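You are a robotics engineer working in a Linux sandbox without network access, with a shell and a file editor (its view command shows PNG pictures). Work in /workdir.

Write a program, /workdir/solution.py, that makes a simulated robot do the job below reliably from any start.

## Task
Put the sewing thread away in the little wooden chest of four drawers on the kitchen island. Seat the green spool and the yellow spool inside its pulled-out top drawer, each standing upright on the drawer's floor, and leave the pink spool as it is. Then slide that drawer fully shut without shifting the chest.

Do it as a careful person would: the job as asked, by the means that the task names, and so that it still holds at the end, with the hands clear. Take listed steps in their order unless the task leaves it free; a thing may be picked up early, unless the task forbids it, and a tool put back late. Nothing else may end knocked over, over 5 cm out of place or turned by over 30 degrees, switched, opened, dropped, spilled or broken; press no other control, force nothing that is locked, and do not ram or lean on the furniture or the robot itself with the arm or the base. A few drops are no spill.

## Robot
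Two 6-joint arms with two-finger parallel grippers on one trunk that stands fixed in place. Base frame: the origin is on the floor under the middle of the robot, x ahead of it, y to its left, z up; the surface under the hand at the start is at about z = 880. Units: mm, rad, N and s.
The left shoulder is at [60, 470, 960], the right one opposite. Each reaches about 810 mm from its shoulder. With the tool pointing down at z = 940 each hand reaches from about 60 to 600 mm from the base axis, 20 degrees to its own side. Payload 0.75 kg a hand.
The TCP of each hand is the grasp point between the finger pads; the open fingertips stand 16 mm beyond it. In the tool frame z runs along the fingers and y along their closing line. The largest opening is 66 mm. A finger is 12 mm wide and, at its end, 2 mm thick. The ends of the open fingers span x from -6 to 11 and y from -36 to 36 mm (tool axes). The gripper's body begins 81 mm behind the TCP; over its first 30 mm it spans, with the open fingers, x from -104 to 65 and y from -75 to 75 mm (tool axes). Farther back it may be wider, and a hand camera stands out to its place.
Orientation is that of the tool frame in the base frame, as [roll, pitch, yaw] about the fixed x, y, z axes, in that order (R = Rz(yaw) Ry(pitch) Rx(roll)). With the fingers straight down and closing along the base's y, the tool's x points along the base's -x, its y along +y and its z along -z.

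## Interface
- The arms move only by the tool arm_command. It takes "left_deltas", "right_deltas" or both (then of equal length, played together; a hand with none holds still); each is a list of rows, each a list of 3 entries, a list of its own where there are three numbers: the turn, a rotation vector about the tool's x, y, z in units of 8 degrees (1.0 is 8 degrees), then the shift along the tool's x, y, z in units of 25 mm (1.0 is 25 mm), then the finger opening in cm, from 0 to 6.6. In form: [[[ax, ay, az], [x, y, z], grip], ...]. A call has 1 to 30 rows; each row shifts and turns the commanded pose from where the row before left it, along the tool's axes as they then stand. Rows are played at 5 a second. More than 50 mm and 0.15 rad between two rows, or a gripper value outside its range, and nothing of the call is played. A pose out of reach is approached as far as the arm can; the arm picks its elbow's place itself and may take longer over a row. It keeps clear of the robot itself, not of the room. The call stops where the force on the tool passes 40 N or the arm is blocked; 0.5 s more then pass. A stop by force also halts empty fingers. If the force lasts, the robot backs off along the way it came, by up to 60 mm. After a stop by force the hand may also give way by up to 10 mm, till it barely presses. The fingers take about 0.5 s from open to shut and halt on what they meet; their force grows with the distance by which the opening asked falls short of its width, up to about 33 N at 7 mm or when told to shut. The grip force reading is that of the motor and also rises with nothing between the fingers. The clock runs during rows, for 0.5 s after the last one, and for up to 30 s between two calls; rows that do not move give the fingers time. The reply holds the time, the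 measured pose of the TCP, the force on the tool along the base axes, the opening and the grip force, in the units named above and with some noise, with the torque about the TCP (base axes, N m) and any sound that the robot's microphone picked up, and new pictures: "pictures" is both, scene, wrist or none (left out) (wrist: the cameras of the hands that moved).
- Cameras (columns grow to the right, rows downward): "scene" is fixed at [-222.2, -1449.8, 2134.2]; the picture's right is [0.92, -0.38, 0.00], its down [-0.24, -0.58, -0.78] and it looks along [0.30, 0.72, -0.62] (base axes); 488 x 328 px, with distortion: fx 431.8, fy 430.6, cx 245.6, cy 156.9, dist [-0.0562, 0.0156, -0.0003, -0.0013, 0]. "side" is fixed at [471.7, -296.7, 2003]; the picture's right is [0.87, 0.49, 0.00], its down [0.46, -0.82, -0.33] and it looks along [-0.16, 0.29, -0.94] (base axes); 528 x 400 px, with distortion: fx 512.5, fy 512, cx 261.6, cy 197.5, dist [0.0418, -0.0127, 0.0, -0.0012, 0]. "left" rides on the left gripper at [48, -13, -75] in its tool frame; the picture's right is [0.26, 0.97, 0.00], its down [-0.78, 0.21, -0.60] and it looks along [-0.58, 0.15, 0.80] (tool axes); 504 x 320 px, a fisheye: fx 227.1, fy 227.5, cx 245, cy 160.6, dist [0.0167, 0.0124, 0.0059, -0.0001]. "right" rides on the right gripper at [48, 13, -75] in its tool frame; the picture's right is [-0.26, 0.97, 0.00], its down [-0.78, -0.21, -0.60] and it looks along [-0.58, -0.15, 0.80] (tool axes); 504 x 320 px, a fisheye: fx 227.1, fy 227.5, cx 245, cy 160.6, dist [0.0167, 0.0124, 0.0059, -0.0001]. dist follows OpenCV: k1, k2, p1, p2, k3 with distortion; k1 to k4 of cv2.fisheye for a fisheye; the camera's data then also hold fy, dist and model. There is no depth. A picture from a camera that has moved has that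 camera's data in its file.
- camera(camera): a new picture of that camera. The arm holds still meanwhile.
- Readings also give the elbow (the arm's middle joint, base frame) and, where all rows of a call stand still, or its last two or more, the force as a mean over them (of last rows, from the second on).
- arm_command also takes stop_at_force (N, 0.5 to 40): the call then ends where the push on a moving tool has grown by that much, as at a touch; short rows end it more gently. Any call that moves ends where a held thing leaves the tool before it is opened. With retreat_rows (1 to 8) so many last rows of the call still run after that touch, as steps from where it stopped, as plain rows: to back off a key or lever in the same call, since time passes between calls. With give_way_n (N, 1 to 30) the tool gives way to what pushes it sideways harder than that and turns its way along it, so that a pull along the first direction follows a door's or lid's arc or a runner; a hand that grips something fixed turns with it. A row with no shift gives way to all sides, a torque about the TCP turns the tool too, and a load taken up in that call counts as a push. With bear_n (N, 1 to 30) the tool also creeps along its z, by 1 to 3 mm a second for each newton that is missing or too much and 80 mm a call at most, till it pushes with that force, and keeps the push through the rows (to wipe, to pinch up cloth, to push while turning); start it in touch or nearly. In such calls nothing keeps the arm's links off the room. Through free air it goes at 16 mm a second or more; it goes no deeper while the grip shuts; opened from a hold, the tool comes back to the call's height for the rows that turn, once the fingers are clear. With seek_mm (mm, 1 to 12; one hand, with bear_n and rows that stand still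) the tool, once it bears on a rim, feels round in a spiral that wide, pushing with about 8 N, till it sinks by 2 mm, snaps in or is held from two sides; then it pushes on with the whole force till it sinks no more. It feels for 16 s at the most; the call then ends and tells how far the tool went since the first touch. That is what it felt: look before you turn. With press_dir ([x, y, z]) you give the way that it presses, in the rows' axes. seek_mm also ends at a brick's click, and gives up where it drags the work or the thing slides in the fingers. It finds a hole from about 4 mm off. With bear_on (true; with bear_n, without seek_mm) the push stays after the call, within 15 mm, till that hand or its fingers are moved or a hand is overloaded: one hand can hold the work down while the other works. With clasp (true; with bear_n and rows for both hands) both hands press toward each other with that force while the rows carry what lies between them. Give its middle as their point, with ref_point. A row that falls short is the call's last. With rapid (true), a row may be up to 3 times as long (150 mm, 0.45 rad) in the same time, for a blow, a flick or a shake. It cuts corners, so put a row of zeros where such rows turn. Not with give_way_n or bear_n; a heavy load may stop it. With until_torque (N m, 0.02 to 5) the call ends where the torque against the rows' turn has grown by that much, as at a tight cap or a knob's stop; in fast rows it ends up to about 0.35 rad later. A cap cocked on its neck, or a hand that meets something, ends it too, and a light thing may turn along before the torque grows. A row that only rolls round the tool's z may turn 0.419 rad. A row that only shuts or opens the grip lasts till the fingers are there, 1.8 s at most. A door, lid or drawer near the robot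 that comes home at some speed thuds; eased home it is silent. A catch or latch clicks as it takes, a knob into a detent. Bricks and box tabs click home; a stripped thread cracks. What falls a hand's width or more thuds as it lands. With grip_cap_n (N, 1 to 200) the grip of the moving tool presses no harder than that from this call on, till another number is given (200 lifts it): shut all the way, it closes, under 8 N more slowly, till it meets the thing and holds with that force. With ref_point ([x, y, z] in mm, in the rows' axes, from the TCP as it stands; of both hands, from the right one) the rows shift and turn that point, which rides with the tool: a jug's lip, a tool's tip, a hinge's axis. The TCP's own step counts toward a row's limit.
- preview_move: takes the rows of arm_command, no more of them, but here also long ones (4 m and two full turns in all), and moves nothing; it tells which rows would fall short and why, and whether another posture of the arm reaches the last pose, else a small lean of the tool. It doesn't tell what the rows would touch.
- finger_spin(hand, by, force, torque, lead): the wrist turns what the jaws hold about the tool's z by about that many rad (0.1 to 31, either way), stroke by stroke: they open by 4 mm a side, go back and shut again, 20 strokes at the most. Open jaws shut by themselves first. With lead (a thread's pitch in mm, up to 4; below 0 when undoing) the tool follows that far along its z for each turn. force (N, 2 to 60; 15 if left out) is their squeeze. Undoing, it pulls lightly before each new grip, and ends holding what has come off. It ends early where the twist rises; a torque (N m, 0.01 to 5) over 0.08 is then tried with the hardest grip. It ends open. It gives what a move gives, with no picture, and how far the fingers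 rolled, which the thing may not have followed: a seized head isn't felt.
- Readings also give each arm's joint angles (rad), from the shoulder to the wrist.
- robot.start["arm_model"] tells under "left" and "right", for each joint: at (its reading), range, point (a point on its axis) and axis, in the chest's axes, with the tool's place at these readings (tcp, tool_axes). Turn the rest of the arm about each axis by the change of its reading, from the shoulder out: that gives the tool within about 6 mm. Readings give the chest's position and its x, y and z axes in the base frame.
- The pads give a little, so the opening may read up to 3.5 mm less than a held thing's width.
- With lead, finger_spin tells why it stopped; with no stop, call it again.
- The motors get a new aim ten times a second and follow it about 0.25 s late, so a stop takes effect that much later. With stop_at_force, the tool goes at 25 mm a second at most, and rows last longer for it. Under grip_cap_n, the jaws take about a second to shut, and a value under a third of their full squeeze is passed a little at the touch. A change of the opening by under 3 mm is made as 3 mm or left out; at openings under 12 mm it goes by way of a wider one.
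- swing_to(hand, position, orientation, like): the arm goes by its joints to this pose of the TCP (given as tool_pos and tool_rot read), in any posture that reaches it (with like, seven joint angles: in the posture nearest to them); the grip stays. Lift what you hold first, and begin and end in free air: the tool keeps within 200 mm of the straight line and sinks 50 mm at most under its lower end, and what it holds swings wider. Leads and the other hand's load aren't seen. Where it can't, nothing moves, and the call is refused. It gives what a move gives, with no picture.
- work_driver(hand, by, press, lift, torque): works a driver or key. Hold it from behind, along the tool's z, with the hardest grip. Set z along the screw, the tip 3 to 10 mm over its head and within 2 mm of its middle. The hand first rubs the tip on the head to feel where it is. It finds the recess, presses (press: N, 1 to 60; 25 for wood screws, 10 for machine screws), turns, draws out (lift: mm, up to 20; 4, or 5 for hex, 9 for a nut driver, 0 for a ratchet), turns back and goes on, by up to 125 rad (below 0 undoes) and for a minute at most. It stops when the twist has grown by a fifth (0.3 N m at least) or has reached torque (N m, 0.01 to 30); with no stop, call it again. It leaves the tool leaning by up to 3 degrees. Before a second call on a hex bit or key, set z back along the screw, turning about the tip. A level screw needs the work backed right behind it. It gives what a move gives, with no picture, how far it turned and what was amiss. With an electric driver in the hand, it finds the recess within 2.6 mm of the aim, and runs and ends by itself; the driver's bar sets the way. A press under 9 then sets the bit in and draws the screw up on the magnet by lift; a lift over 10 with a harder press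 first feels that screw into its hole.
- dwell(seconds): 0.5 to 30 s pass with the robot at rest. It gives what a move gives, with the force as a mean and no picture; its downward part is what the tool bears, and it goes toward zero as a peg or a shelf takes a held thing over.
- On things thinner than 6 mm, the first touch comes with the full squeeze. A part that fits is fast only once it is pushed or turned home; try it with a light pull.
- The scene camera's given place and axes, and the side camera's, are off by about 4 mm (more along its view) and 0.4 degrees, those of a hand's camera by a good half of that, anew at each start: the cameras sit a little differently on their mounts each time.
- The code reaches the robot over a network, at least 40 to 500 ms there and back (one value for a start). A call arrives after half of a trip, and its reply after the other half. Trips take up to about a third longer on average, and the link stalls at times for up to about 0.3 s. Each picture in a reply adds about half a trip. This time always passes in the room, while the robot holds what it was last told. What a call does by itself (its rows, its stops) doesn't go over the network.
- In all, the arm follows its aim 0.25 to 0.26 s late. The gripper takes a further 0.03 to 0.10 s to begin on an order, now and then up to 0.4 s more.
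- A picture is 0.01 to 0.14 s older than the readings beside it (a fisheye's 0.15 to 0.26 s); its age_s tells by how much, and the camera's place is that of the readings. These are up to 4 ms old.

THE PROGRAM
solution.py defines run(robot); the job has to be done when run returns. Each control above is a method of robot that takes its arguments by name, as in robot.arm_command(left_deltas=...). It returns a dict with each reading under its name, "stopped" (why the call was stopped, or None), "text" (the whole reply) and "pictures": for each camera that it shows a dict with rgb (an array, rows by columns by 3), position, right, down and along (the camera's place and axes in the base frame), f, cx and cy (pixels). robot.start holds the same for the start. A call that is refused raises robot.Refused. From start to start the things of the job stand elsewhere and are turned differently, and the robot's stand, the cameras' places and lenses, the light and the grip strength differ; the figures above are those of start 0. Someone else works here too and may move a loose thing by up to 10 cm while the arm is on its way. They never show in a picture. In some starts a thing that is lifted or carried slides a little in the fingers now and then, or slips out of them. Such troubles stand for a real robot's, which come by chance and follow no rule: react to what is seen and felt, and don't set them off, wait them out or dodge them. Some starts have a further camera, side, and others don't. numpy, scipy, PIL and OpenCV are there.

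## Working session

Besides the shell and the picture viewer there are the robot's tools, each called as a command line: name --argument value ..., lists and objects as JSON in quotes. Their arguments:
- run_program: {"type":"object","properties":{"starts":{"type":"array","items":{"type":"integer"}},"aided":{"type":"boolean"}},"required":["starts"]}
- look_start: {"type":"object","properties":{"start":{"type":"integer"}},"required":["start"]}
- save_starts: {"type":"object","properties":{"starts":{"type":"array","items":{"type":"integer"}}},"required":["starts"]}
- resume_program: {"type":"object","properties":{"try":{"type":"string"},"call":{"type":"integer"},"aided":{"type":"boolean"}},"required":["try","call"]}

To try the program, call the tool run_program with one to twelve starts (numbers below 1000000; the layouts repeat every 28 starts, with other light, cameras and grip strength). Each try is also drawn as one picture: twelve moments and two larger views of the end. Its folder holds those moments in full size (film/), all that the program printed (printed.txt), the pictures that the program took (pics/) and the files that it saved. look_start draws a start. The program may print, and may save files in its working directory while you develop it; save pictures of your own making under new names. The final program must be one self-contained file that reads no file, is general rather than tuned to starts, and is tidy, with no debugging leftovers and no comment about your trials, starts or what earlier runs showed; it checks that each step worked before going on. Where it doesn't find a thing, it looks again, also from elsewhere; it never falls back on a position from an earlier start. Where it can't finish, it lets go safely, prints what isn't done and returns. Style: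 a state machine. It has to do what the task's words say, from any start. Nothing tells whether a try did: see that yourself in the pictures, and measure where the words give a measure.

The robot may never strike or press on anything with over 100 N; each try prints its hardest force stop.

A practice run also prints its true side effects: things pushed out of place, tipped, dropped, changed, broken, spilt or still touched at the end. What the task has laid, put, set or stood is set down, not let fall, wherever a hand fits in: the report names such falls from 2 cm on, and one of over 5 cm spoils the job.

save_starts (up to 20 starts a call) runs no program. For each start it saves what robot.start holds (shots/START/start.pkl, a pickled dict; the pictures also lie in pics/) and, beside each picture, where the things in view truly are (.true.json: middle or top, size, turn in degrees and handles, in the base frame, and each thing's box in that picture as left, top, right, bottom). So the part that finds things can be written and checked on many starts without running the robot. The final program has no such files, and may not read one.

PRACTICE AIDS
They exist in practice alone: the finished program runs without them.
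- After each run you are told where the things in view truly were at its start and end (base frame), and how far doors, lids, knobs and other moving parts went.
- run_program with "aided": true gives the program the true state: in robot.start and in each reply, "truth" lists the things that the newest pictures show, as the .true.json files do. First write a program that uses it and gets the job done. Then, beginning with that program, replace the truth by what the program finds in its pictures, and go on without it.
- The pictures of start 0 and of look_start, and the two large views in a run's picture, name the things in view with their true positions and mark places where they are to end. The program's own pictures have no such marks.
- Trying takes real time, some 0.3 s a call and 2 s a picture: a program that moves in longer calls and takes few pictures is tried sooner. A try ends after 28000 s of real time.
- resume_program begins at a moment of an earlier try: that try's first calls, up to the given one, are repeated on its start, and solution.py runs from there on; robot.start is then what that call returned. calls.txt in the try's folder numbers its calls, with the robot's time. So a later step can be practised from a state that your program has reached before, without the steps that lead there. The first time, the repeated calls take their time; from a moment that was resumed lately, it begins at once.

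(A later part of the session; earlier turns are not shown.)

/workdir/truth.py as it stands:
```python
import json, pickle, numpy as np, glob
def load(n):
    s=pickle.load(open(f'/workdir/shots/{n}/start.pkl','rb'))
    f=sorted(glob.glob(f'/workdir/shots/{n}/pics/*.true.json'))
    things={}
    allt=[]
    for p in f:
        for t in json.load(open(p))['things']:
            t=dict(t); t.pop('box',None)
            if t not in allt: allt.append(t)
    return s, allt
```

```bash
cd /workdir && cat src/g_plan.py src/h_rig.py
```

```text
# ------------------------------------------------------------------------------------- planning

AMPLE_ROOM, LEAST_ROOM = 12.0, 3.0
GRASP_OPENING, RELEASE_OPENING = 44.0, 37.0
PAD = np.array([3.5, 0.0, 8.0])  # the spot between the finger pads that takes a spool's axis
GRASP_ABOVE_MIDDLE = 11.0
FRONT_RESERVE = 62.0  # how far behind the drawer's front the first spool should stand
STANDING_TILTS, LYING_TILTS = range(0, 46, 5), range(-50, 61, 5)
DETOUR_COST = 3.0  # the room that is worth setting a spool down and taking it anew
STANDOFF, CRUISE_Z = 45.0, CHEST_HEIGHT + 20
STAGING_SPOTS = ((-80, 220), (-80, -210), (-100, -100), (-30, 260))


@dataclass
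class Hold:
    """How a hand holds a spool: the tool's tilt that stands it upright, and its middle in the tool frame."""
    tilt: float
    middle: np.ndarray

    @property
    def pose(self):
        return pose(leaning(0, self.tilt).T, self.middle)

    def tool(self, heading, centre, lying=False):
        axes = leaning(heading, self.tilt - np.copysign(90, self.tilt) * lying)
        return pose(axes, centre - axes @ self.middle)


@dataclass
class Place:
    """A tool pose that takes or leaves a spool, the room about the hand there, and its worth."""
    heading: float
    centre: np.ndarray
    lying: bool
    room: float
    worth: float


def best_of(options):
    return max(filter(None, options), key=lambda option: option.worth, default=None)


def is_lying(spool):
    return abs(spool[2, 2]) < 0.7


def standing_hold(tilt):
    return Hold(tilt, PAD - GRASP_ABOVE_MIDDLE * leaning(0, tilt)[2])


def hand_points(opening, hold=None, resting=True):
    """Points on a hand and its spool in the tool frame, and which of them may rest on a support."""
    points = np.concatenate([finger_outline(opening).reshape(-1, 3), BODY_POINTS])
    load = apply(hold.pose, SPOOL_RINGS[:, 2, ::2]).reshape(-1, 3) if hold else np.zeros((0, 3))
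    return np.concatenate([points, load]), resting & (np.arange(len(points) + len(load)) >= len(points))


class Planner:
    """Finds tool poses and paths that one arm can reach and that keep clear of chest and spools."""

    def __init__(self, calibration, hand, spools):
        self.calibration, self.hand, self.spools = calibration, hand, list(spools)
        self.boxes = chest_boxes(calibration.slide)
        self.shoulder = apply(inverse(calibration.chest), SHOULDERS[hand])

    def room(self, tools, body):
        """The least gap between the hand and its surroundings at each pose, up to an ample one."""
        (points, resting), tools = body, np.asarray(tools)
        points = points @ tools[:, :3, :3].transpose(0, 2, 1) + tools[:, None, :3, 3]
        points[:, resting, 2] += AMPLE_ROOM
        gaps = points[..., 2].min(1, initial=AMPLE_ROOM)
        lowest, highest = points.min(0) - AMPLE_ROOM, points.max(0) + AMPLE_ROOM

        def near(low, high):
            return points[:, np.all((lowest < high) & (highest > low), 1)]

        for box in self.boxes:
            close = near(box.low, box.high)
            gaps = np.minimum(gaps, length(close - close.clip(box.low, box.high)).min(1, initial=1e6))
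        for spool in self.spools:
            local = apply(inverse(spool), near(spool[:3, 3] - 26, spool[:3, 3] + 26))
            outside = np.maximum([length(local[..., :2]) - SPOOL_RADIUS, np.abs(local[..., 2]) - SPOOL_HALF], 0)
            gaps = np.minimum(gaps, np.hypot(*outside).min(1, initial=1e6))
        return gaps

    def spare_reach(self, tool):
        return FULL_STRETCH - length(tool[..., :3, 3] - WRIST_TO_TCP * tool[..., :3, 2] - self.shoulder)

    def reaches(self, tool):
        joints = self.calibration.joints(self.hand, tool)
        return self.spare_reach(tool) > -0.5 and np.all((JOINT_RANGES[0] < joints) & (joints < JOINT_RANGES[1]))

    def leaned(self, tool):
        """The tool, leaned about its TCP as far as it takes to bring the wrist within reach."""
        outward = tool[:3, 3] - self.shoulder
        allowed = (outward @ outward + WRIST_TO_TCP**2 - FULL_STRETCH**2) / (2 * WRIST_TO_TCP * length(outward))
        excess = np.arccos(np.clip(unit(outward) @ tool[:3, 2], -1, 1)) - np.arccos(np.clip(allowed, -1, 1))
        return pose(turn(max(excess, 0) * unit(np.cross(tool[:3, 2], outward))) @ tool[:3, :3], tool[:3, 3])

    def line(self, start, end):
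        step = difference(end, start)
        count = int(length(step[3:]) / 8) + 1
        return [self.leaned(nudged(start, step * share)) for share in np.linspace(0, 1, count + 1)[1:]]

    def sweep(self, start, end):
        """The poses on the way between two, when all joints move evenly."""
        first, last = (self.calibration.joints(self.hand, tool) for tool in (start, end))
        count = int(np.abs(last - first).max() / 0.02) + 1
        return [self.calibration.tool(self.hand, joints) for joints in np.linspace(first, last, count + 1)[1:]]

    def way_out(self, tool, body):
        """The roomiest way up from a pose: first a draw back within the fingers' plane, then straight up."""
        back = unit(np.cross(UP, tool[:3, 1]))
        back = back * (1 if back @ tool[:3, 2] < 0 else -1)
        rise = CRUISE_Z - apply(tool, body[0])[:, 2].min()
        ways = []
        for draw in (0, 15, 30, 50, 70) if rise > 0 else ():
            corner = shifted(tool, draw * back + min(STANDOFF, rise) * UP)
            legs = self.line(tool, corner), self.line(corner, shifted(corner, max(rise - STANDOFF, 0) * UP))
            ways.append((self.room(legs[0] + legs[1], body).min() + self.room(legs[1], body).min() - draw / 25, legs))
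        return max(ways, key=lambda way: way[0])[1] if ways else ([tool], [tool])

    def route(self, start, end, body):
        """A clear path between two poses: direct if there is room, or else over the chest."""
        direct, ends = self.sweep(start, end), self.room([start, end], body).min()
        if self.room(direct, body).min() > ends - 1:
            return direct
        rise, fall = (sum(self.way_out(tool, body), []) for tool in (start, end))
        paths = []
        for extra in (0, 15, 30, 60):
            tops = [self.leaned(shifted(way[-1], extra * UP)) for way in (rise, fall)]
            paths.append(rise + self.sweep(rise[-1], tops[0]) + self.sweep(*tops)
                         + self.sweep(tops[1], fall[-1]) + fall[::-1] + [end])
            if self.room(paths[-1], body).min() > ends - 1:
                break
        return max(paths, key=lambda path: self.room(path, body).min())

    def places(self, hold, headings, centres, lying, body, favour=0.0):
        """For each heading that can be reached, the best of the given spots for a spool so held."""
        centres, found = np.array(centres, float), []
        for heading in headings:
            tools = np.tile(hold.tool(heading, np.zeros(3), lying), (len(centres), 1, 1))
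            tools[:, :3, 3] += centres
            near = np.nonzero(self.spare_reach(tools) > 0)[0]
            if len(near) and self.reaches(tools[near[0]]):
                rooms = self.room(tools[near], body)
                stretch = np.maximum(1 - self.spare_reach(tools[near]) / 15, 0)
                worths = rooms - stretch + np.broadcast_to(favour, len(centres))[near]
                best = near[worths.argmax()]
                wrist = self.calibration.joints(self.hand, tools[best])[[3, 5]]
                found.append(Place(heading, centres[best], lying, rooms[worths.argmax()], worths.max() - length(wrist)))
        return best_of(place for place in found if place.room > LEAST_ROOM)

    def drawer_place(self, hold, last):
        """The best spot in the open drawer; unless it is the last spool, one that leaves room for another."""
        slide, margin = self.calibration.slide, SPOOL_RADIUS + 5
        spots = np.array([[x, y, DRAWER_FLOOR + SPOOL_HALF] for x in np.arange(-slide + margin, -margin, 4)
                          for y in np.arange(-DRAWER_INSIDE + margin + 2, DRAWER_INSIDE - margin, 4) + DRAWER_Y])
        favour = 0.0 if last else 0.3 * np.minimum(spots[:, 0] + slide - FRONT_RESERVE, 0)
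        return self.places(hold, range(-100, 101, 10), spots, False, hand_points(RELEASE_OPENING, hold), favour)

    def table_place(self, hold, spots):
        """The best of the given spots on the table; the spool is stood there if it can be, or else laid."""
        body = hand_points(GRASP_OPENING, hold)
        for lying, height in ((False, SPOOL_HALF), (True, SPOOL_RADIUS)):
            place = self.places(hold, range(-180, 180, 15), [[x, y, height] for x, y in spots], lying, body)
            if place:
                return place
        return None

    def grasp(self, spool, tilt):
        """The best way to take a spool with the tool at that tilt, as (hold, place)."""
        if is_lying(spool):
            along = np.degrees(np.arctan2(spool[1, 2], spool[0, 2]))
            hold, headings = Hold(tilt - np.copysign(90, tilt), PAD), (along, along + 180)
        else:
            hold, headings = standing_hold(tilt), range(-180, 180, 10)
        own_side = (spool[1, 3] > 0) == (self.hand == "left")
        return hold, self.places(hold, headings, [spool[:3, 3]], is_lying(spool), hand_points(GRASP_OPENING),
                                 0.0 if own_side else -2.0)


@dataclass
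class Plan:
    hand: str
    hold: Hold
    take: Place
    staging: tuple  # the spot on the table that the spool goes to first, if any
    worth: float


def plan_transfer(calibration, spool, others, last, detour_cost):
    """Choose the hand and the grasp that leave most room both in taking a spool and in seating it.

    Where no grasp serves well for both, the spool is first moved to a clear spot on the table.
    """
    planners = [Planner(calibration, hand, others) for hand in HANDS]
    seats = {(planner, tilt): planner.drawer_place(standing_hold(tilt), last)
             for planner, tilt in product(planners, STANDING_TILTS)}

    def together(first, second):
        return min(first.worth, second.worth) + 0.1 * (first.worth + second.worth - 2 * AMPLE_ROOM)

    def direct(start):
        options = [(planner.hand, *planner.grasp(start, tilt), seat) for (planner, tilt), seat in seats.items() if seat]
        return best_of(Plan(hand, hold, take, None, together(take, seat)) for hand, hold, take, seat in options if take)

    plans = [None if is_lying(spool) else direct(spool)]
    if not plans[0] or plans[0].worth < AMPLE_ROOM - detour_cost - 1:
        grasps = [(planner, *planner.grasp(spool, tilt))
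                  for planner, tilt in product(planners, LYING_TILTS if is_lying(spool) else STANDING_TILTS)]
        for spot in STAGING_SPOTS:
            onward = direct(pose(np.eye(3), [*spot, SPOOL_HALF]))
            for planner, hold, take in grasps if onward else ():
                place = take and planner.table_place(hold, [spot])
                if place:
                    cost = detour_cost + 20 * place.lying + length(place.centre - take.centre) / 500
                    worth = min(together(take, place), onward.worth) + 0.1 * (together(take, place) - AMPLE_ROOM)
                    plans.append(Plan(planner.hand, hold, take, spot, worth - cost))
    return best_of(plans)
# ---------------------------------------------------------------------------------- moving the arms

# How far the command leads each joint that moves down or up, and how that grows as the arm reaches out.
JOINT_SLACK = np.array([[-3, 10, -8, -0.5, -3.5, -2], [3, 12, 8, 0.5, 3.5, 2]]) / 1000
SLACK_BY_REACH = np.array([[0, -7.6e-5, 0, 0, 0, 0], [0, -0.4e-5, 0, 0, 0, 0]])
FAST, STEADY, SLOW = 24.0, 12.0, 5.0  # mm a row
ROWS_A_CALL = 30


class Stopped(Exception):
    """A move ended early."""


def joint_slack(joints):
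    reach = UPPER_ARM * np.sin(joints[1] + ELBOW_KINK) + FOREARM * np.sin(joints[1] + joints[2])
    return JOINT_SLACK + SLACK_BY_REACH * max(reach, 250)


def row(step, opening):
    """A row of arm_command for a step that is given as a pose in the tool's frame."""
    return [(turn_vector(step[:3, :3]) / np.radians(8)).tolist(), (step[:3, 3] / 25).tolist(), opening / 10]


def reported_tool(reply, hand):
    return pose(Rotation.from_euler("xyz", reply[f"{hand}_tool_rot"]).as_matrix(), reply[f"{hand}_tool_pos"])


def reported_camera(picture):
    return pose(np.c_[picture["right"], picture["down"], picture["along"]], picture["position"])


class Arm:
    """One arm: its readings, its camera, and moves to true poses in the chest's frame."""

    def __init__(self, robot, calibration, hand):
        self.robot, self.calibration, self.hand = robot, calibration, hand
        tool = reported_tool(robot.start, hand)
        self.joints, self.lead = inverse_kinematics(hand, tool), np.zeros(6)
        self.opening = self.grip = min(robot.start[f"{hand}_opening"], FULLY_OPEN)
        self.mount, self.mount_known = inverse(tool) @ reported_camera(robot.start["pictures"][hand]), False

    @property
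    def tool(self):
        return self.calibration.tool(self.hand, self.joints)

    def command(self, rows, **options):
        reply = self.robot.arm_command(**{f"{self.hand}_deltas": rows}, pictures="none", **options)
        joints = inverse_kinematics(self.hand, reported_tool(reply, self.hand))
        self.calibration.arm_moved(self.hand, joints - self.joints)
        self.joints, self.opening = joints, reply[f"{self.hand}_opening"]
        if reply["stopped"]:
            self.lead = np.zeros(6)
            raise Stopped(reply["stopped"])

    def set_grip(self, *openings):
        self.grip = openings[-1]
        self.command([row(np.eye(4), opening) for opening in openings])

    def shift(self, offset):
        """Move the command by a short offset, gently and with no lead for friction."""
        count = int(length(offset) / 2.5) + 1
        self.command([row(pose(np.eye(3), offset @ self.tool[:3, :3] / count), self.grip)] * count)

    def follow(self, path, pace):
        """Go along a path of tool poses. The command leads each joint by what its friction takes."""
        path = [self.tool, *path]
        steps = np.array([difference(b, a) for a, b in zip(path, path[1:])])
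        marks = np.r_[0, np.cumsum(np.maximum(length(steps[:, 3:]), 280 * length(steps[:, :3])))]
        count = int(marks[-1] / pace) + 1
        joints = np.array([self.calibration.joints(self.hand, tool) for tool in path])
        stations = np.stack([np.interp(np.linspace(0, marks[-1], count + 1)[1:], marks, joint) for joint in joints.T], 1)
        for part in np.array_split(stations, -(-count // ROWS_A_CALL)):
            rows, here, aim = [], self.joints, forward_kinematics(self.hand, self.joints + self.lead)
            for station in part:
                self.lead, here = np.clip(self.lead + 12 * (station - here), *joint_slack(station)), station
                previous, aim = aim, forward_kinematics(self.hand, station + self.lead)
                rows.append(row(inverse(previous) @ aim, self.grip))
            self.command(rows)

    def settle(self, target, tolerance=1.2, tries=3):
        """Correct the last millimetres."""
        for _ in range(tries):
            if length(difference(target, self.tool)[3:]) > tolerance:
                self.follow([target], SLOW)

    def look(self, held=None):
        """Take a picture and fit the chest in it, leaving out a held spool's part of it."""
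        picture = self.robot.camera(camera=self.hand)["pictures"][self.hand]
        if not self.mount_known and self.opening > FULLY_OPEN - 2:
            mount = measure_mount(View(picture, self.mount, self.opening))
            self.mount, self.mount_known = (self.mount, False) if mount is None else (mount, True)
        view = View(picture, self.mount, self.opening, held)
        self.calibration.observe(view, self.hand, self.joints)
        return view
```

```bash
cd /workdir && cat src/i_job.py dev/hook.py
```

```text
# ------------------------------------------------------------------------------- the state machine

COLOURS = ("green", "yellow")
PARKING = {"left": pose(leaning(-20, 10), [-190, 340, 250]), "right": pose(leaning(20, 10), [-190, -340, 250])}
# Hand, tool pose, and the middle of what its camera sees best from there.
LOOKOUTS = [(hand, pose(leaning(heading, tilt), position), np.array(middle)) for hand, position, heading, tilt, middle in (
    ("left", (-150, 110, 260), -25, 8, (-90, 110, 20)), ("left", (-130, 290, 210), -35, 10, (-70, 250, 20)),
    ("left", (-60, 110, 200), -60, 20, (-55, 55, 100)), ("left", (20, 250, 210), -70, 5, (50, 190, 20)),
    ("left", (-110, 190, 100), -75, 30, (-70, 60, 0)), ("left", (-130, 400, 240), 0, 10, (0, 400, 20)),
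    ("right", (-150, -270, 220), 30, 10, (-70, -250, 20)), ("right", (-130, -170, 190), 40, 10, (-80, -110, 20)),
    ("right", (-90, -40, 200), 55, 20, (-55, 40, 110)), ("right", (20, -250, 210), 70, 5, (60, -190, 20)),
    ("right", (-110, -130, 100), 70, 30, (-70, 0, 0)), ("right", (-130, -400, 240), 0, 10, (0, -400, 20)))]
WATCH_POSE = pose(leaning(65, 20), [-100, -140, 150])
SIGHT_RANGE = 420.0
CLOSING_OPENINGS, HOLDING_RANGE = (38.0, 33.0, 29.0, 24.0, 18.0), (21.5, 32.0)
PUSH_OPENING, PUSH_TILT = 54.0, 45.0
SHUT_GAP, CHEST_LEEWAY = 0.8, 6.0
MOST_VISITS = 20


class GiveUp(Exception):
    """The job can't be finished."""


def is_seated(spool, slide):
    x, y, z = spool[:3, 3]
    return not is_lying(spool) and abs(z - DRAWER_FLOOR - SPOOL_HALF) < 5 and could_rest((x, y), DRAWER_FLOOR, slide)


def pushing_pose(slide):
    """The tool's pose with a fingertip on either side of the knob of the drawer at that slide."""
    axes = leaning(0, PUSH_TILT)
    return pose(axes, [-slide - FRONT_BOARD, DRAWER_Y, KNOB_Z] - FINGER[0, 0] * axes[:, 2])


class Job:
    """Each state is a method that does one step, checks it, and returns the state to go on with."""

    def __init__(self, robot):
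        self.robot, self.calibration = robot, Calibration()
        self.arms = {hand: Arm(robot, self.calibration, hand) for hand in HANDS}
        self.arm, self.parked = self.arms["left"], set()
        self.spools, self.last_seen, self.detoured = {}, {}, set()
        self.colour = self.plan = self.hold = self.place = self.chest_before = self.failure = None

    def run(self):
        state, visits = self.survey, Counter()
        while state:
            visits[state.__name__] += 1
            try:
                if visits[state.__name__] > MOST_VISITS:
                    raise GiveUp(f"the step '{state.__name__}' fails again and again")
                state = state()
            except (Stopped, self.robot.Refused) as stop:
                print(f"Stopped in '{state.__name__}': {stop}")
                state = self.recover
            except GiveUp as reason:
                state = None if self.failure else self.give_up
                self.failure, visits = self.failure or reason, Counter()
        self.report()

    # Helpers of the states.

    def planner(self, arm=None):
        return Planner(self.calibration, (arm or self.arm).hand, self.spools.values())

    def travel(self, arm, target, pace=FAST):
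        planner, hold = self.planner(arm), self.hold if arm is self.arm else None
        body = hand_points(max(arm.opening, arm.grip), hold, resting=False)
        self.parked.discard(arm.hand)
        arm.follow(planner.route(arm.tool, planner.leaned(target), body), STEADY if hold else pace)

    def park(self, arm):
        if arm.hand not in self.parked:
            self.travel(arm, PARKING[arm.hand])
            self.parked.add(arm.hand)

    def take_turn(self, hand):
        """Park the other arm, so that this one has the table to itself."""
        self.park(self.arms["right" if hand == "left" else "left"])
        self.arm = self.arms[hand]
        self.parked.discard(hand)

    def look(self):
        return self.arm.look(self.hold.pose if self.hold else None)

    def look_from(self, hand, tool):
        self.take_turn(hand)
        self.travel(self.arm, tool)
        if not self.hold and self.arm.grip < FULLY_OPEN:
            self.arm.set_grip(FULLY_OPEN)
        return self.look()

    def sight(self, view, colour):
        sighting = find_spool(view, colour)
        near = sighting and length(sighting.pose[:3, 3] - view.camera[:3, 3]) < SIGHT_RANGE
        return sighting if near and (colour in COLOURS or is_seated(sighting.pose, view.slide)) else None

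    def remember(self, colour, spool):
        self.spools[colour], self.last_seen[colour] = spool, spool[:3, 3]

    def note_standing(self, view):
        for colour in (*COLOURS, "pink"):
            sighting = None if self.hold and colour == self.colour else self.sight(view, colour)
            if sighting and not is_lying(sighting.pose):
                self.remember(colour, sighting.pose)

    def seated(self, colour):
        return colour in self.spools and is_seated(self.spools[colour], self.calibration.slide)

    def is_last(self):
        return all(self.seated(colour) for colour in COLOURS if colour != self.colour)

    def lift(self, pace):
        """Leave a tight spot by the roomiest way."""
        first, second = self.planner().way_out(self.arm.tool, hand_points(self.arm.opening, self.hold))
        self.arm.follow(first, SLOW)
        self.arm.follow(second, pace)

    def check_hold(self, view):
        """Measure how the spool sits between the fingers."""
        if not HOLDING_RANGE[0] < self.arm.opening < HOLDING_RANGE[1]:
            raise Stopped(f"the {self.colour} spool is not between the fingers")
        sighting = find_held_spool(view, self.colour, self.arm.tool @ self.hold.pose)
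        if sighting:
            spool = inverse(self.arm.tool) @ sighting.pose
            self.hold = Hold(np.degrees(np.arctan2(-spool[0, 2], -spool[2, 2])), spool[:3, 3])

    def choose_place(self):
        planner = self.planner()
        if self.plan.staging:
            place = planner.table_place(self.hold, [self.plan.staging])
        else:
            place = planner.drawer_place(self.hold, self.is_last())
        return place or planner.table_place(self.hold, STAGING_SPOTS)

    def place_pose(self, height=0.0):
        tool = self.hold.tool(self.place.heading, self.place.centre, self.place.lying)
        return self.planner().leaned(shifted(tool, height * UP))

    def place_still_serves(self):
        planner, tool = self.planner(), self.hold.tool(self.place.heading, self.place.centre, self.place.lying)
        room = planner.room([tool], hand_points(RELEASE_OPENING, self.hold))[0]
        return planner.spare_reach(tool) > -4 and room > max(LEAST_ROOM, self.place.room - 3)

    # The states.

    def survey(self):
        """Find the chest, and let each arm see it twice, which also tells where its hand truly is."""
        for hand in [self.arm.hand] if self.hold else HANDS:
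            sights = 0
            for _, tool, _ in (entry for entry in LOOKOUTS if entry[0] == hand):
                if sights < 2 and (self.calibration.chest_found or tool[2, 3] > CRUISE_Z + 30):
                    view = self.look_from(hand, tool)
                    if view.shows_chest:
                        sights += 1
                        self.note_standing(view)
            if not sights and self.calibration.chest_found:
                raise GiveUp(f"the {hand} hand's camera doesn't recognise the chest")
        if not self.calibration.chest_found:
            raise GiveUp("the chest is not to be found")
        return self.carry if self.hold else self.choose

    def lose_chest(self):
        """The chest isn't where it was: all places have to be found anew."""
        self.calibration.forget_chest()
        self.spools.clear()
        return self.survey

    def choose(self):
        waiting = [colour for colour in COLOURS if not self.seated(colour)]
        if not waiting:
            return self.meet_drawer
        self.colour = waiting[0]
        return self.reach if self.colour in self.spools else self.search

    def search(self):
        """Look for the spool from one lookout after another. One that seems to lie is looked at twice."""
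        self.spools.pop(self.colour, None)
        middle, lying = self.last_seen.get(self.colour, np.zeros(3)), []
        for hand, tool, _ in sorted(LOOKOUTS, key=lambda entry: length((entry[2] - middle) * [1, 1, 2])):
            view = self.look_from(hand, tool)
            if view.lacks_chest:
                return self.lose_chest
            sighting = self.sight(view, self.colour)
            if sighting and not is_lying(sighting.pose):
                self.remember(self.colour, sighting.pose)
                return self.choose
            lying += [sighting] if sighting else []
            if len(lying) == 2:
                break
        if not lying:
            raise GiveUp(f"the {self.colour} spool is not to be found")
        self.remember(self.colour, min(lying, key=lambda sighting: sighting.misfit).pose)
        return self.choose

    def reach(self):
        """Plan the spool's transfer, hover before it and make sure that it is still there."""
        spool = self.spools[self.colour]
        others = [place for colour, place in self.spools.items() if colour != self.colour]
        detour_cost = 50.0 if self.colour in self.detoured else DETOUR_COST
        self.plan = plan_transfer(self.calibration, spool, others, self.is_last(), detour_cost)
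        if not self.plan:
            return self.search
        self.take_turn(self.plan.hand)
        self.arm.grip = GRASP_OPENING
        self.travel(self.arm, self.approach()[0])
        view = self.look()
        if view.lacks_chest:
            return self.lose_chest
        sighting = self.sight(view, self.colour)
        if not sighting:
            return self.search
        self.remember(self.colour, sighting.pose)
        as_planned = (length(sighting.pose[:3, 3] - spool[:3, 3]) < 6 and abs(sighting.pose[:3, 2] @ spool[:3, 2]) > 0.99)
        return self.grasp if as_planned and not self.seated(self.colour) else self.choose

    def approach(self):
        """The path from the hovering pose to the planned grasp of the spool where it was last seen."""
        take, others = self.plan.take, [place for colour, place in self.spools.items() if colour != self.colour]
        tool = self.plan.hold.tool(take.heading, self.spools[self.colour][:3, 3], take.lying)
        way = Planner(self.calibration, self.plan.hand, others).way_out(tool, hand_points(GRASP_OPENING))[0]
        return way[::-1] + [tool]

    def grasp(self):
        """Bring the fingers about the spool, look once more, and close them."""
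        path = self.approach()
        self.arm.settle(path[0], 3.0)
        self.arm.follow(path[1:-2], SLOW)
        self.arm.settle(path[-1])
        sighting, spool = self.sight(self.look(), self.colour), self.spools[self.colour]
        if not sighting or length(sighting.pose[:3, 3] - spool[:3, 3]) > 9:
            self.lift(STEADY)
            return self.search
        self.remember(self.colour, sighting.pose)
        self.arm.settle(self.approach()[-1], 2.0)
        self.hold = self.plan.hold
        del self.spools[self.colour]
        self.arm.set_grip(*CLOSING_OPENINGS)
        self.check_hold(self.look())
        return self.carry

    def carry(self):
        """Lift the spool and take it to above its place."""
        self.lift(STEADY)
        self.place = self.choose_place()
        if not self.place:
            raise GiveUp(f"there is no place for the {self.colour} spool")
        self.travel(self.arm, self.place_pose(CRUISE_Z + SPOOL_HALF - self.place.centre[2]))
        return self.set_down

    def set_down(self):
        """Lower the spool in ever shorter steps, checking the hold and the place before each."""
        for height in (STANDOFF + 5, 16, 5, 0, 0, 0):
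            view = self.look()
            if view.lacks_chest:
                self.lift(STEADY)
                return self.lose_chest
            self.check_hold(view)
            if not self.place_still_serves():
                return self.carry
            target = self.place_pose(height)
            miss = difference(target, self.arm.tool)
            if height == 0 and abs(miss[5]) < 1.2 and length(miss[3:5]) < 3 and length(miss[:3]) < 0.06:
                break
            self.arm.follow(self.planner().line(self.arm.tool, target), SLOW)
        return self.release

    def release(self):
        self.arm.set_grip(27.0, 32.0, RELEASE_OPENING)
        spool, self.hold = self.arm.tool @ self.hold.pose, None
        self.remember(self.colour, spool)
        if self.plan.staging:
            self.detoured.add(self.colour)
        self.arm.follow(self.planner().way_out(self.arm.tool, hand_points(RELEASE_OPENING))[0], SLOW)
        return self.finish if self.failure else self.verify

    def verify(self):
        """See that the spool stands where it was left, and that the others still stand, too."""
        self.arm.set_grip(GRASP_OPENING)
        view = self.look()
        del self.spools[self.colour]
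        self.note_standing(view)
        for colour in COLOURS:
            sighting = self.sight(view, colour)
            if sighting and is_lying(sighting.pose):
                self.spools.pop(colour, None)
        return self.choose

    def meet_drawer(self):
        """The right hand's camera watches the gap, and the left hand goes before the drawer's front."""
        self.take_turn("left")
        self.arm.grip = PUSH_OPENING
        self.travel(self.arm, pushing_pose(self.calibration.slide + 30))
        self.look()
        self.travel(self.arms["right"], WATCH_POSE)
        if not self.arms["right"].look().shows_chest:
            return self.lose_chest
        if self.chest_before is None:
            self.chest_before = self.calibration.chest
        return self.push

    def watch_drawer(self, advance, doubt):
        """Measure the gap after a push, and see that the chest has stayed where it was."""
        self.calibration.drawer_pushed(advance, doubt)
        slide = self.calibration.slide
        if not self.arms["right"].look().shows_chest:
            raise Stopped("the drawer is out of sight")
        if length(difference(self.calibration.chest, self.chest_before)[3:]) > CHEST_LEEWAY:
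            raise GiveUp("the chest gives way before the drawer does")
        return slide

    def push(self):
        """Slide the drawer most of the way in."""
        for gap in (80.0, 50.0, 25.0):
            if self.calibration.slide > gap:
                self.arm.follow(self.planner().line(self.arm.tool, pushing_pose(gap)), SLOW)
                self.watch_drawer(self.calibration.slide - gap, 6.0)
        return self.ease_home

    def ease_home(self):
        """Close the rest of the gap by its measured width, as the chest slides if pushed beyond that."""
        gap = max(self.calibration.slide, 0)
        advance = gap + 1.2 if gap < 3 else 0.75 * gap
        self.arm.shift(np.array([advance, 0, 0]))
        self.watch_drawer(advance, 1.5)
        return self.withdraw if gap < 3 and self.calibration.slide < SHUT_GAP else self.ease_home

    def withdraw(self):
        """Take the hand off the drawer and see that it stays shut."""
        self.arm.shift(np.array([-40.0, 0, 0]))
        self.watch_drawer(0, 1.5)
        return self.finish if self.calibration.slide < 2 * SHUT_GAP else self.meet_drawer

    def recover(self):
        """After a stop: go on with a spool that is still held, or else get clear and look again."""
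        self.arm.set_grip(*[self.arm.grip] * 3)
        if self.hold and HOLDING_RANGE[0] < self.arm.opening < HOLDING_RANGE[1]:
            return self.carry
        if self.hold:
            self.hold, self.last_seen[self.colour] = None, self.arm.tool[:3, 3] * [1, 1, 0.5]
            self.arm.set_grip(RELEASE_OPENING)
        self.lift(STEADY)
        if self.failure:
            return self.finish
        return self.meet_drawer if self.chest_before is not None else self.choose

    def give_up(self):
        """Put down whatever is held, on the table."""
        if self.hold:
            self.plan.staging = min(STAGING_SPOTS, key=lambda spot: length(spot - self.arm.tool[:2, 3]))
        return self.carry if self.hold else self.finish

    def finish(self):
        self.park(self.arm)
        for arm in self.arms.values():
            self.park(arm)

    def report(self):
        undone = [f"the {colour} spool is not seated" for colour in COLOURS
                  if self.chest_before is None and not self.seated(colour)]
        undone += ["the drawer is not shut"] if self.calibration.slide > 2 * SHUT_GAP else []
        if undone:
            print(f"Not done, as {self.failure}: {'; '.join(undone)}.")
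        else:
            print("Done: both spools stand in the drawer, and it is shut.")


def run(robot):
    Job(robot).run()
# development wrapper: logs every call and draws what was fitted
import pickle
np.set_printoptions(precision=1, suppress=True, linewidth=170)
_LINES=[]
def _p(*a): _LINES.append(' '.join(str(x) for x in a))
class _Logged:
    def __init__(s,robot): s.robot=robot; s.start=robot.start; s.Refused=robot.Refused; s.log=[('start',{},robot.start)]; s.ims=[]; s.last=robot.start; s.views=[]; s.states=[]
    def __getattr__(s,name):
        f=getattr(s.robot,name)
        def call(**kw):
            r=f(**kw); s.log.append((name,kw,r))
            if 'left_tool_pos' in r: s.last=r
            if r.get('stopped'): _p('STOP',len(s.log)-1,r['stopped'])
            if 'sound' in r.get('text',''): _p('SOUND',len(s.log)-1,[l for l in r['text'].split('\n') if 'sound' in l])
            return r
        return call
    def note(s,v,arm,held):
        im=cv2.resize(v.rgb.astype(np.uint8)[...,::-1],None,fx=2,fy=2,interpolation=cv2.INTER_CUBIC)
        e=visible_edges(v.slide,v.camera[:3,3]); px,al,no=v.edge_pixels(v.camera,e); k=look_up(v.backdrop,px)>0; m=0
        if k.any():
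            off,h=v.nearest_steps(px[k],al[k],(no*e.coarseness[:,None])[k],2); good=(abs(off)<.9)&(h>.04); m=good.sum()
            for u,g in zip(px[k],good): cv2.circle(im,tuple(np.round(u*2+.5).astype(int)),2,(0,255,0) if g else (0,0,255),-1)
        cv2.putText(im,'c%d %s'%(len(s.log)-1,s.states[-1] if s.states else ''),(8,620),0,1.1,(0,255,255),2)
        tr=''; t=s.log[-1][2].get('truth')
        if t:
            c=[x for x in s.start['truth'] if 'sewing chest' in x['name']][0]['centre']; o=np.array([c[0]-80,c[1],880])
            tr=' '.join('%s%s'%((np.array(x['centre'])-o).astype(int).tolist(),'t%d'%x['tilt'] if x['tilt'] else '') for x in t if 'spool' in x['name'] and 'centre' in x).replace(', ',',')+''.join(' slide %.1f'%x['now'] for x in t if x['name']=='thread drawer' and 'now' in x and x['now']<111.5)+''.join(' CHEST %s'%(np.array(x['centre'])-c) for x in t if 'sewing chest' in x['name'] and np.any(np.array(x['centre'])!=c))
        _p(' v%d c%d %s %s %d/%d s%.1f'%(len(s.ims),len(s.log)-1,arm.hand[0],'ok' if v.shows_chest else 'LACK' if v.lacks_chest else 'no',m,k.sum(),v.slide),tr)
        v.im=im; s.ims.append(im); s.views.append(dict(call=len(s.log)-1,hand=arm.hand,mount=v.mount,camera=v.camera,slide=v.slide,opening=v.opening,held=held,state=s.states[-1] if s.states else '',colour=s.job.colour))
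def _draw(v,P,col=(255,0,0)):
    for ring in (v.project(v.camera,apply(P,SPOOL_RINGS[:,[2,3]]))).reshape(-1,24,2):
        cv2.polylines(v.im,[np.round((ring*2+.5)*16).astype(np.int32)],True,col,1,cv2.LINE_AA,4)
_look=Arm.look
def _l(arm,held=None):
    v=_look(arm,held); arm.robot.note(v,arm,held); return v
Arm.look=_l
_fs=find_spool
def find_spool(v,c):
    s=_fs(v,c)
    if s: _draw(v,s.pose); _p('    ',c,s.pose[:3,3],'LYING %s'%s.pose[:2,2] if is_lying(s.pose) else '','%.2f %.2f'%(s.overlap,s.misfit))
    return s
_fh=find_held_spool
def find_held_spool(v,c,e):
    s=_fh(v,c,e)
    if s:
        _draw(v,s.pose); H=inverse(v.camera@inverse(v.mount))@s.pose
        _p('     held',s.pose[:3,3],'t%.0f'%np.degrees(np.arccos(s.pose[2,2])),'in tool',H[:3,3],'%.0f'%np.degrees(np.arctan2(-H[0,2],-H[2,2])),'%.2f %.2f'%(s.overlap,s.misfit),'op',v.opening)
    else: _p('     held NONE op',v.opening)
    return s
_follow=Arm.follow
def _f(arm,path,pace):
    _follow(arm,path,pace); d=difference(arm.tool,path[-1]); _p('       move c%d'%(len(arm.robot.log)-1),arm.hand[0],path[-1][:3,3].round(),'err',d[3:],'%.1f'%np.degrees(length(d[:3])))
Arm.follow=_f
def _wrap(name):
    f=getattr(Job,name)
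    def g(job):
        job.robot.states.append(name); _p('==',name,job.colour or '','c%d'%(len(job.robot.log)-1)); r=f(job)
        if name=='reach' and job.plan: P=job.plan; _p('   plan',P.hand,'tilt',P.hold.tilt,'h%.0f'%P.take.heading,'room %.1f'%P.take.room,P.staging,'worth %.1f'%P.worth)
        if name=='carry': P=job.place; _p('   place h',P.heading,P.centre,'room %.1f'%P.room,'spare %.0f'%job.planner().spare_reach(job.place_pose()))
        return r
    g.__name__=name; setattr(Job,name,g)
for _n in 'survey lose_chest choose search reach grasp carry set_down release verify meet_drawer push ease_home withdraw recover give_up finish'.split(): _wrap(_n)
def run(robot):
    L=_Logged(robot); L.job=Job(L)
    try: L.job.run()
    finally:
        for _,_,r in L.log:
            for k in ('scene','side'): r.get('pictures',{}).pop(k,None)
        pickle.dump((L.log,L.views),open('log.pkl','wb')); open('trace.txt','w').write('\n'.join(_LINES)+'\n')
        for i,im in enumerate(L.ims): cv2.imwrite('fit%02d.jpg'%i,im)
        print(' '.join(s[:4] for s in L.states if s!='choose'))
```

```bash
cd /workdir && cat runs/009_start11/trace.txt; cat runs/009_start11/printed.txt; ls runs/009_start11 | head -60; cat dev/lib.py dev/t27.py dev/layouts.py mont.py
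```

```text
== survey  c0
       move c1 r [-190. -340.  250.] err [-1.1  0.8 -1.3] 0.6
       move c2 l [-150.  110.  260.] err [ 0.1 -1.3 -3.5] 0.6
 v0 c3 l ok 317/377 s111.9 [-89,-281,21] [-33,235,21] [1,58,101]
     yellow [-33.6 234.4  21.5]  0.77 0.24
     pink [  1.8  57.2 101. ]  0.83 0.19
       move c4 l [-130.  290.  210.] err [0.1 0.6 0.1] 0.1
 v1 c5 l ok 159/199 s112.8 [-89,-281,21] [-33,235,21] [1,58,101]
     yellow [-33.5 234.6  21.5]  0.78 0.23
       move c6 l [-190.  340.  250.] err [ 0.2  0.5 -0.1] 0.6
       move c7 r [-150. -270.  220.] err [ 0.3 -3.1 -0.1] 0.3
 v2 c8 r ok 150/241 s112.7 [-89,-281,21] [-33,235,21] [1,58,101]
     green [ -89.6 -284.    21.5]  0.77 0.25
       move c9 r [-130. -170.  190.] err [ 1.7 -2.  -1.9] 0.7
 v3 c10 r ok 323/479 s112.9 [-89,-281,21] [-33,235,21] [1,58,101]
     green [ -87.9 -280.7   21.5]  0.78 0.24
     pink [  0.2  55.2 101. ]  0.84 0.18
== choose  c10
== reach green c10
       move c11 r [ -88. -281.   86.] err [-1.1  3.6 -1.8] 0.7
 v4 c12 r ok 58/67 s112.9 [-89,-281,21] [-33,235,21] [1,58,101]
     green [ -87.2 -281.4   21.5]  0.92 0.09
   plan right tilt 25 h30 room 12.0 None worth 10.4
== grasp green c12
       move c13 r [ -87. -281.   86.] err [-0.1 -0.7 -2.2] 0.3
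       move c14 r [ -87. -281.   56.] err [-0.  -0.5  0.8] 0.6
       move c15 r [ -87. -281.   41.] err [-0.1 -0.7 -0.6] 0.2
 v5 c16 r ok 46/66 s112.9 [-89,-281,21] [-33,235,21] [1,58,101]
     green [ -88.  -282.3   21.4]  0.94 0.06
 v6 c18 r no 0/0 s112.9 [-88,-282,22] [-33,235,21] [1,58,101]
     held [ -87.3 -283.1   21.8] t3 in tool [ 6.  -0.2 15.2] 22 0.97 0.04 op 23.5
== carry green c18
       move c19 r [ -88. -283.   83.] err [-0.3  0.6 -2.1] 0.4
       move c20 r [ -88. -283.  204.] err [-1.3  1.1  0.5] 0.3
       move c21 r [-54.  50. 204.] err [-0.8  0.4 -5.1] 1.1
   place h 80 [-53.9  49.9 101. ] room 10.8 spare 14
== set_down green c21
 v7 c22 r ok 89/155 s112.8 [-56,52,183]t4 [-33,235,21] [1,58,101]
     held [-55.7  50.8 183.6] t6 in tool [ 6.3 -0.2 14.6] 22 0.96 0.04 op 23.5
       move c23 r [-54.  50. 167.] err [-1.3  2.9 -9.2] 1.1
 v8 c24 r ok 120/160 s112.8 [-56,54,142]t2 [-33,235,21] [1,58,101]
     held [-54.8  53.1 142.2] t1 in tool [ 6.4 -0.2 14.4] 22 0.93 0.07 op 23.5
       move c25 r [-54.  51. 133.] err [  1.1   1.4 -13.4] 1.2
 v9 c26 r ok 103/153 s112.9 [-54,52,103]t4 [-33,235,21] [1,58,101]
     held [-51.9  53.8 103.1] t3 in tool [ 4.  -0.4 15.9] 18 0.89 0.11 op 23.5
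       move c27 r [-55.  49. 122.] err [-0.8  0.5  0.4] 0.3
 v10 c28 r ok 110/167 s113.0 [-57,49,107]t7 [-33,235,21] [1,58,101]
     held [-54.3  51.  105.6] t0 in tool [ 3.6 -0.7 16.9] 18 0.91 0.10 op 23.5
       move c29 r [-55.  48. 118.] err [-0.5  0.5  0.5] 0.3
 v11 c30 r ok 119/171 s113.1 [-57,48,103]t6 [-33,235,21] [1,58,101]
     held [-53.4  52.9 100.5] t2 in tool [ 1.7 -1.1 18.7] 16 0.86 0.15 op 23.5
== release green c30
       move c32 r [-55.  49. 168.] err [ 2.   0.1 -5. ] 0.3
== verify green c32
 v12 c34 r ok 128/187 s113.3 [-57,44,101] [-33,235,21] [1,58,101]
     yellow [-34.4 230.7  21.5]  0.67 0.37
     pink [  2.   58.4 100.9]  0.87 0.15
     yellow [-34.4 230.7  21.5]  0.67 0.37
== choose green c34
== search green c34
       move c35 r [-190. -340.  250.] err [-1.5 -2.4 -0.7] 1.8
       move c36 l [-60. 110. 200.] err [-0.1  2.6 -3. ] 1.0
 v13 c37 l ok 348/437 s112.8 [-57,44,101] [-33,235,21] [1,58,101]
     green [-56.4  43.5 100.9]  0.73 0.28
== choose green c37
== reach yellow c37
       move c38 l [-32. 228.  86.] err [ 2.5 -2.4 -0.7] 0.7
 v14 c39 l ok 47/47 s112.8 [-57,44,101] [-33,235,21] [1,58,101]
     yellow [-34.7 236.2  21.5]  0.73 0.30
   plan left tilt 0 h-40 room 12.0 None worth 4.7
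== grasp yellow c39
       move c40 l [-32. 234.  85.] err [ 0.2  2.  -7.3] 0.9
       move c41 l [-32. 234.  85.] err [-0.7  2.9 -3.5] 0.8
       move c42 l [-32. 234.  85.] err [ 0.7  0.8 -0.2] 0.1
       move c43 l [-32. 234.  55.] err [-0.8 -1.9  4.4] 0.7
       move c44 l [-32. 234.  40.] err [ 1.2 -1.6 -0.2] 0.5
       move c45 l [-32. 234.  40.] err [ 0.2  0.3 -0.8] 0.2
 v15 c46 l ok 35/35 s112.8 [-57,44,101] [-33,235,21] [1,58,101]
     yellow [-34.3 236.5  21.5]  0.87 0.14
 v16 c48 l no 23/23 s112.8 [-57,44,101] [-34,236,22] [1,58,101]
     held [-35.  236.9  21.5] t1 in tool [ 2.4 -0.1 17.3] -2 0.93 0.09 op 23.8
== carry yellow c48
       move c49 l [-33. 235.  84.] err [-0.   0.2 -4.5] 0.5
       move c50 l [-33. 235. 205.] err [-2.3 -0.9  2.1] 0.6
       move c51 l [-87.  50. 204.] err [-1.3 -2.4 -1.9] 0.7
   place h 0 [-89.8  49.9 101. ] room 6.5 spare 37
== set_down yellow c51
 v17 c52 l ok 83/134 s112.8 [-57,44,101] [-90,46,185]t1 [1,58,101]
     held [-90.2  46.6 185.2] t1 in tool [ 2.9 -0.  16.4] -1 0.94 0.09 op 23.8
       move c53 l [-86.  50. 167.] err [  0.9  -4.1 -11.2] 1.0
 v18 c54 l ok 90/130 s112.7 [-57,44,101] [-88,45,139]t2 [1,58,101]
     held [-88.3  45.4 139.9] t1 in tool [ 3.  -0.  16.1] -2 0.94 0.09 op 23.8
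       move c55 l [-86.  50. 133.] err [-0.8  0.   0.7] 0.6
 v19 c56 l ok 101/158 s112.7 [-57,44,101] [-91,50,117]t2 [1,58,101]
     held [-87.6  50.  118.8] t10 in tool [ 0.3 -0.3 14.7] -12 0.67 0.38 op 23.8
       move c57 l [-87.  50. 120.] err [0.4 1.7 2.6] 0.7
 v20 c58 l ok 56/84 s112.7 [-57,44,101] [-92,51,107]t11 [1,58,101]
     held NONE op 23.8
       move c59 l [-87.  50. 115.] err [1.2 0.7 3.7] 0.5
 v21 c60 l ok 52/76 s112.7 [-57,44,101] [-92,50,103]t12 [1,58,101]
     held NONE op 23.5
       move c61 l [-87.  50. 115.] err [0.8 0.2 3.6] 0.5
 v22 c62 l ok 51/75 s112.7 [-57,44,101] [-93,50,103]t11 [1,58,101]
     held NONE op 23.5
       move c63 l [-87.  50. 115.] err [-0.  -1.   3.5] 0.6
== release yellow c63
       move c65 l [-89.  50. 151.] err [-0.6 -0.7  0.9] 0.6
== verify yellow c65
 v23 c67 l ok 105/132 s112.7 [-56,44,101] [-95,49,101] [1,58,101]
     pink [  2.2  58.2 100.9]  0.82 0.18
== choose yellow c67
== search yellow c67
       move c68 l [-60. 110. 200.] err [-0.5  1.9 -0.4] 0.5
 v24 c70 l ok 345/432 s112.5 [-56,44,101] [-95,49,101] [1,58,101]
     yellow [-94.3  48.9 100.9]  0.61 0.40
== choose yellow c70
== meet_drawer yellow c70
       move c71 l [-162.   50.  109.] err [ 0.2 -0.4  1.3] 0.5
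 v25 c72 l ok 127/161 s112.6 [-56,44,101] [-95,49,101] [1,58,101]
       move c73 r [-100. -140.  150.] err [-3.2 -6.8 -3. ] 1.0
 v26 c74 r ok 249/393 s112.6 [-56,44,101] [-95,49,101] [1,58,101]
== push yellow c74
       move c75 l [-99.  50. 109.] err [-5.  -1.9 -1.9] 0.6
 v27 c76 r ok 157/395 s80.0 [-24,44,101] [-63,49,101] [34,58,101] slide 79.5
       move c77 l [-69.  50. 109.] err [-1.4 -1.  -0.2] 0.2
 v28 c78 r ok 222/467 s45.7 [9,44,101] [-30,49,101] [67,58,101] slide 46.5
       move c79 l [-44.  50. 109.] err [ 0.6 -0.9  1. ] 0.3
 v29 c80 r ok 230/467 s19.3 [36,44,101] [-2,49,101] [94,58,101] slide 19.3
== ease_home yellow c80
 v30 c82 r ok 252/437 s4.4 [51,44,101] [12,49,101] [108,58,101] slide 5.0
== ease_home yellow c82
 v31 c84 r ok 254/436 s0.9 [55,44,101] [16,49,101] [112,58,101] slide 1.3
== ease_home yellow c84
 v32 c86 r ok 247/437 s0.2 [56,44,101] [17,49,101] [113,58,101] slide -0.0
== withdraw yellow c86
 v33 c88 r ok 310/454 s-0.0 [56,44,101] [17,49,101] [113,58,101] slide 0.0
== finish yellow c88
       move c89 l [-190.  340.  250.] err [-4.9  6.5  7.8] 2.4
       move c90 r [-190. -340.  250.] err [-0.4 -0.7 -2.3] 1.0
Done: both spools stand in the drawer, and it is shut.
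surv reac gras carr set_ rele veri sear reac gras carr set_ rele veri sear meet push ease ease ease with fini
calls.txt
film
film.png
fit00.jpg
fit01.jpg
fit02.jpg
fit03.jpg
fit04.jpg
fit05.jpg
fit06.jpg
fit07.jpg
fit08.jpg
fit09.jpg
fit10.jpg
fit11.jpg
fit12.jpg
fit13.jpg
fit14.jpg
fit15.jpg
fit16.jpg
fit17.jpg
fit18.jpg
fit19.jpg
fit20.jpg
fit21.jpg
fit22.jpg
fit23.jpg
fit24.jpg
fit25.jpg
fit26.jpg
fit27.jpg
fit28.jpg
fit29.jpg
fit30.jpg
fit31.jpg
fit32.jpg
fit33.jpg
log.pkl
pics
printed.txt
solution.py
trace.txt
import glob, sys, pickle, json, time
sys.path[:0]=['/workdir','/workdir/dev']
for _f in sorted(glob.glob('/workdir/src/*.py')): exec(compile(open(_f).read(),_f,'exec'))
np.set_printoptions(precision=2, suppress=True, linewidth=170)
from mont import mont
def read_tool(r,h): return pose(Rotation.from_euler('xyz',r[h+'_tool_rot']).as_matrix(), r[h+'_tool_pos'])
def campose(p): return pose(np.c_[p['right'],p['down'],p['along']],p['position'])
def draw(v,s=2,cam=None,slide=112):
    im=cv2.resize(v.rgb.astype(np.uint8)[...,::-1],None,fx=s,fy=s,interpolation=cv2.INTER_CUBIC)
    fr=cv2.resize(v.free,None,fx=s,fy=s); im[cv2.morphologyEx(fr,cv2.MORPH_GRADIENT,np.ones((2,2),np.uint8))>0]=(255,0,255)
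    cam=v.camera if cam is None else cam
    if cam is not None:
        e=visible_edges(slide,cam[:3,3]); px,al,no=v.edge_pixels(cam,e); k=look_up(v.backdrop,px)>0
        off,h=v.nearest_steps(px[k],al[k],(no*e.coarseness[:,None])[k],2)
        for u,g in zip(px[k],(abs(off)<.9)&(h>.04)): cv2.circle(im,tuple(np.round((u+.5)*s-.5).astype(int)),1,(0,255,0) if g else (0,0,255),-1)
    return im
def draw_spool(im,v,P,s,col=(255,0,0)):
    for ring in (v.project(v.camera,apply(P,SPOOL_RINGS[:,[2,3]]))).reshape(-1,24,2):
        cv2.polylines(im,[np.round(((ring+.5)*s-.5)*16).astype(np.int32)],True,col,1,cv2.LINE_AA,4)
    return im
def loadviews():
    V=[]
    for d in pickle.load(open('/workdir/v/views.pkl','rb')):
        v=View.__new__(View); v.__dict__=d; v.slide=112.; V.append(v)
    return V
def runviews(run):
    log,views=pickle.load(open(f'/workdir/runs/{run}/log.pkl','rb')); V=[]
    for d in views:
        v=View(log[d['call']][2]['pictures'][d['hand']],d['mount'],d['opening'],d.get('held')); v.camera,v.slide,v.hand,v.call=d['camera'],d['slide'],d['hand'],d['call']; v.reply=log[d['call']][2]; V.append(v)
    return V
from lib import *
import lib
V=runviews('009_start11'); log,D=pickle.load(open('/workdir/runs/009_start11/log.pkl','rb'))
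def con(v,P):
    for c in np.arange(1.2,0,-.05):
        lib.BORE_CONTRAST=c; r=find_by_bore(v,P)
        if r is not None: return round(c,2),r[:3,3]-P[:3,3]
for i,v in enumerate(V[:25]):
    line=str(i)
    if D[i]['held'] is not None: line+=' held %s'%(con(v,v.camera@inverse(v.mount)@D[i]['held']),)
    else:
      for c in ((1,58),(-57,44),(-95,49),(-30,30),(-80,70)): r=con(v,pose(np.eye(3),[*c,101])); line+=' | %s'%('%s %s'%(r[0],r[1][:2].round(1)) if r else '-')
    print(line,[(c,s.pose[:3,3].round(1).tolist(),round(float(s.overlap),2)) for c in('green','yellow') for s in [find_spool(v,c)] if s and s.pose[2,3]>60 and D[i]['held'] is None])
import sys; sys.path[:0]=['/workdir']
import numpy as np
from truth import load
def layout(n):
    s,th=load(n)
    c=[t for t in th if 'chest' in t['name']][0]['centre']
    o=np.array([c[0]-80,c[1],880])
    sp=[np.array(t['centre'])-o for t in th if 'spool' in t['name'] and 'centre' in t and t['centre'][2]<950]
    sp.sort(key=lambda p:p[1])
    return o,sp[0][:2],sp[-1][:2],th
if __name__=='__main__':
    for n in range(28):
        o,g,y,th=layout(n); print(n,o[:2],'g',g,'y',y)
    names={}
    for n in range(28):
        o,g,y,th=layout(n)
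        for t in th:
            if 'centre' in t and 'size' in t and t['centre'][2]>870 and 'spool' not in t['name']:
                names.setdefault((t['name'],tuple(t['size'])),[]).append(np.array(t['centre'])-o)
    for k,v in names.items():
        v=np.array(v); print(k,len(v),v.min(0),v.max(0))
import sys, cv2, numpy as np
def mont(files, out, cols=2, scale=1.0, labels=None):
    ims=[cv2.imread(f) if isinstance(f,str) else f for f in files]
    ims=[cv2.resize(i,None,fx=scale,fy=scale,interpolation=cv2.INTER_CUBIC) for i in ims]
    h=max(i.shape[0] for i in ims); w=max(i.shape[1] for i in ims)
    rows=(len(ims)+cols-1)//cols
    M=np.zeros((rows*h,cols*w,3),np.uint8)
    for k,i in enumerate(ims):
        r,c=divmod(k,cols)
        M[r*h:r*h+i.shape[0],c*w:c*w+i.shape[1]]=i
        if labels: cv2.putText(M,str(labels[k]),(c*w+4,r*h+14),cv2.FONT_HERSHEY_SIMPLEX,0.5,(0,255,255),1,cv2.LINE_AA)
    cv2.imwrite(out,M)
if __name__=='__main__':
    out=sys.argv[1]; cols=int(sys.argv[2]); sc=float(sys.argv[3]); f=sys.argv[4:]
    mont(f,out,cols,sc,[x.split('/')[-1] for x in f])
```

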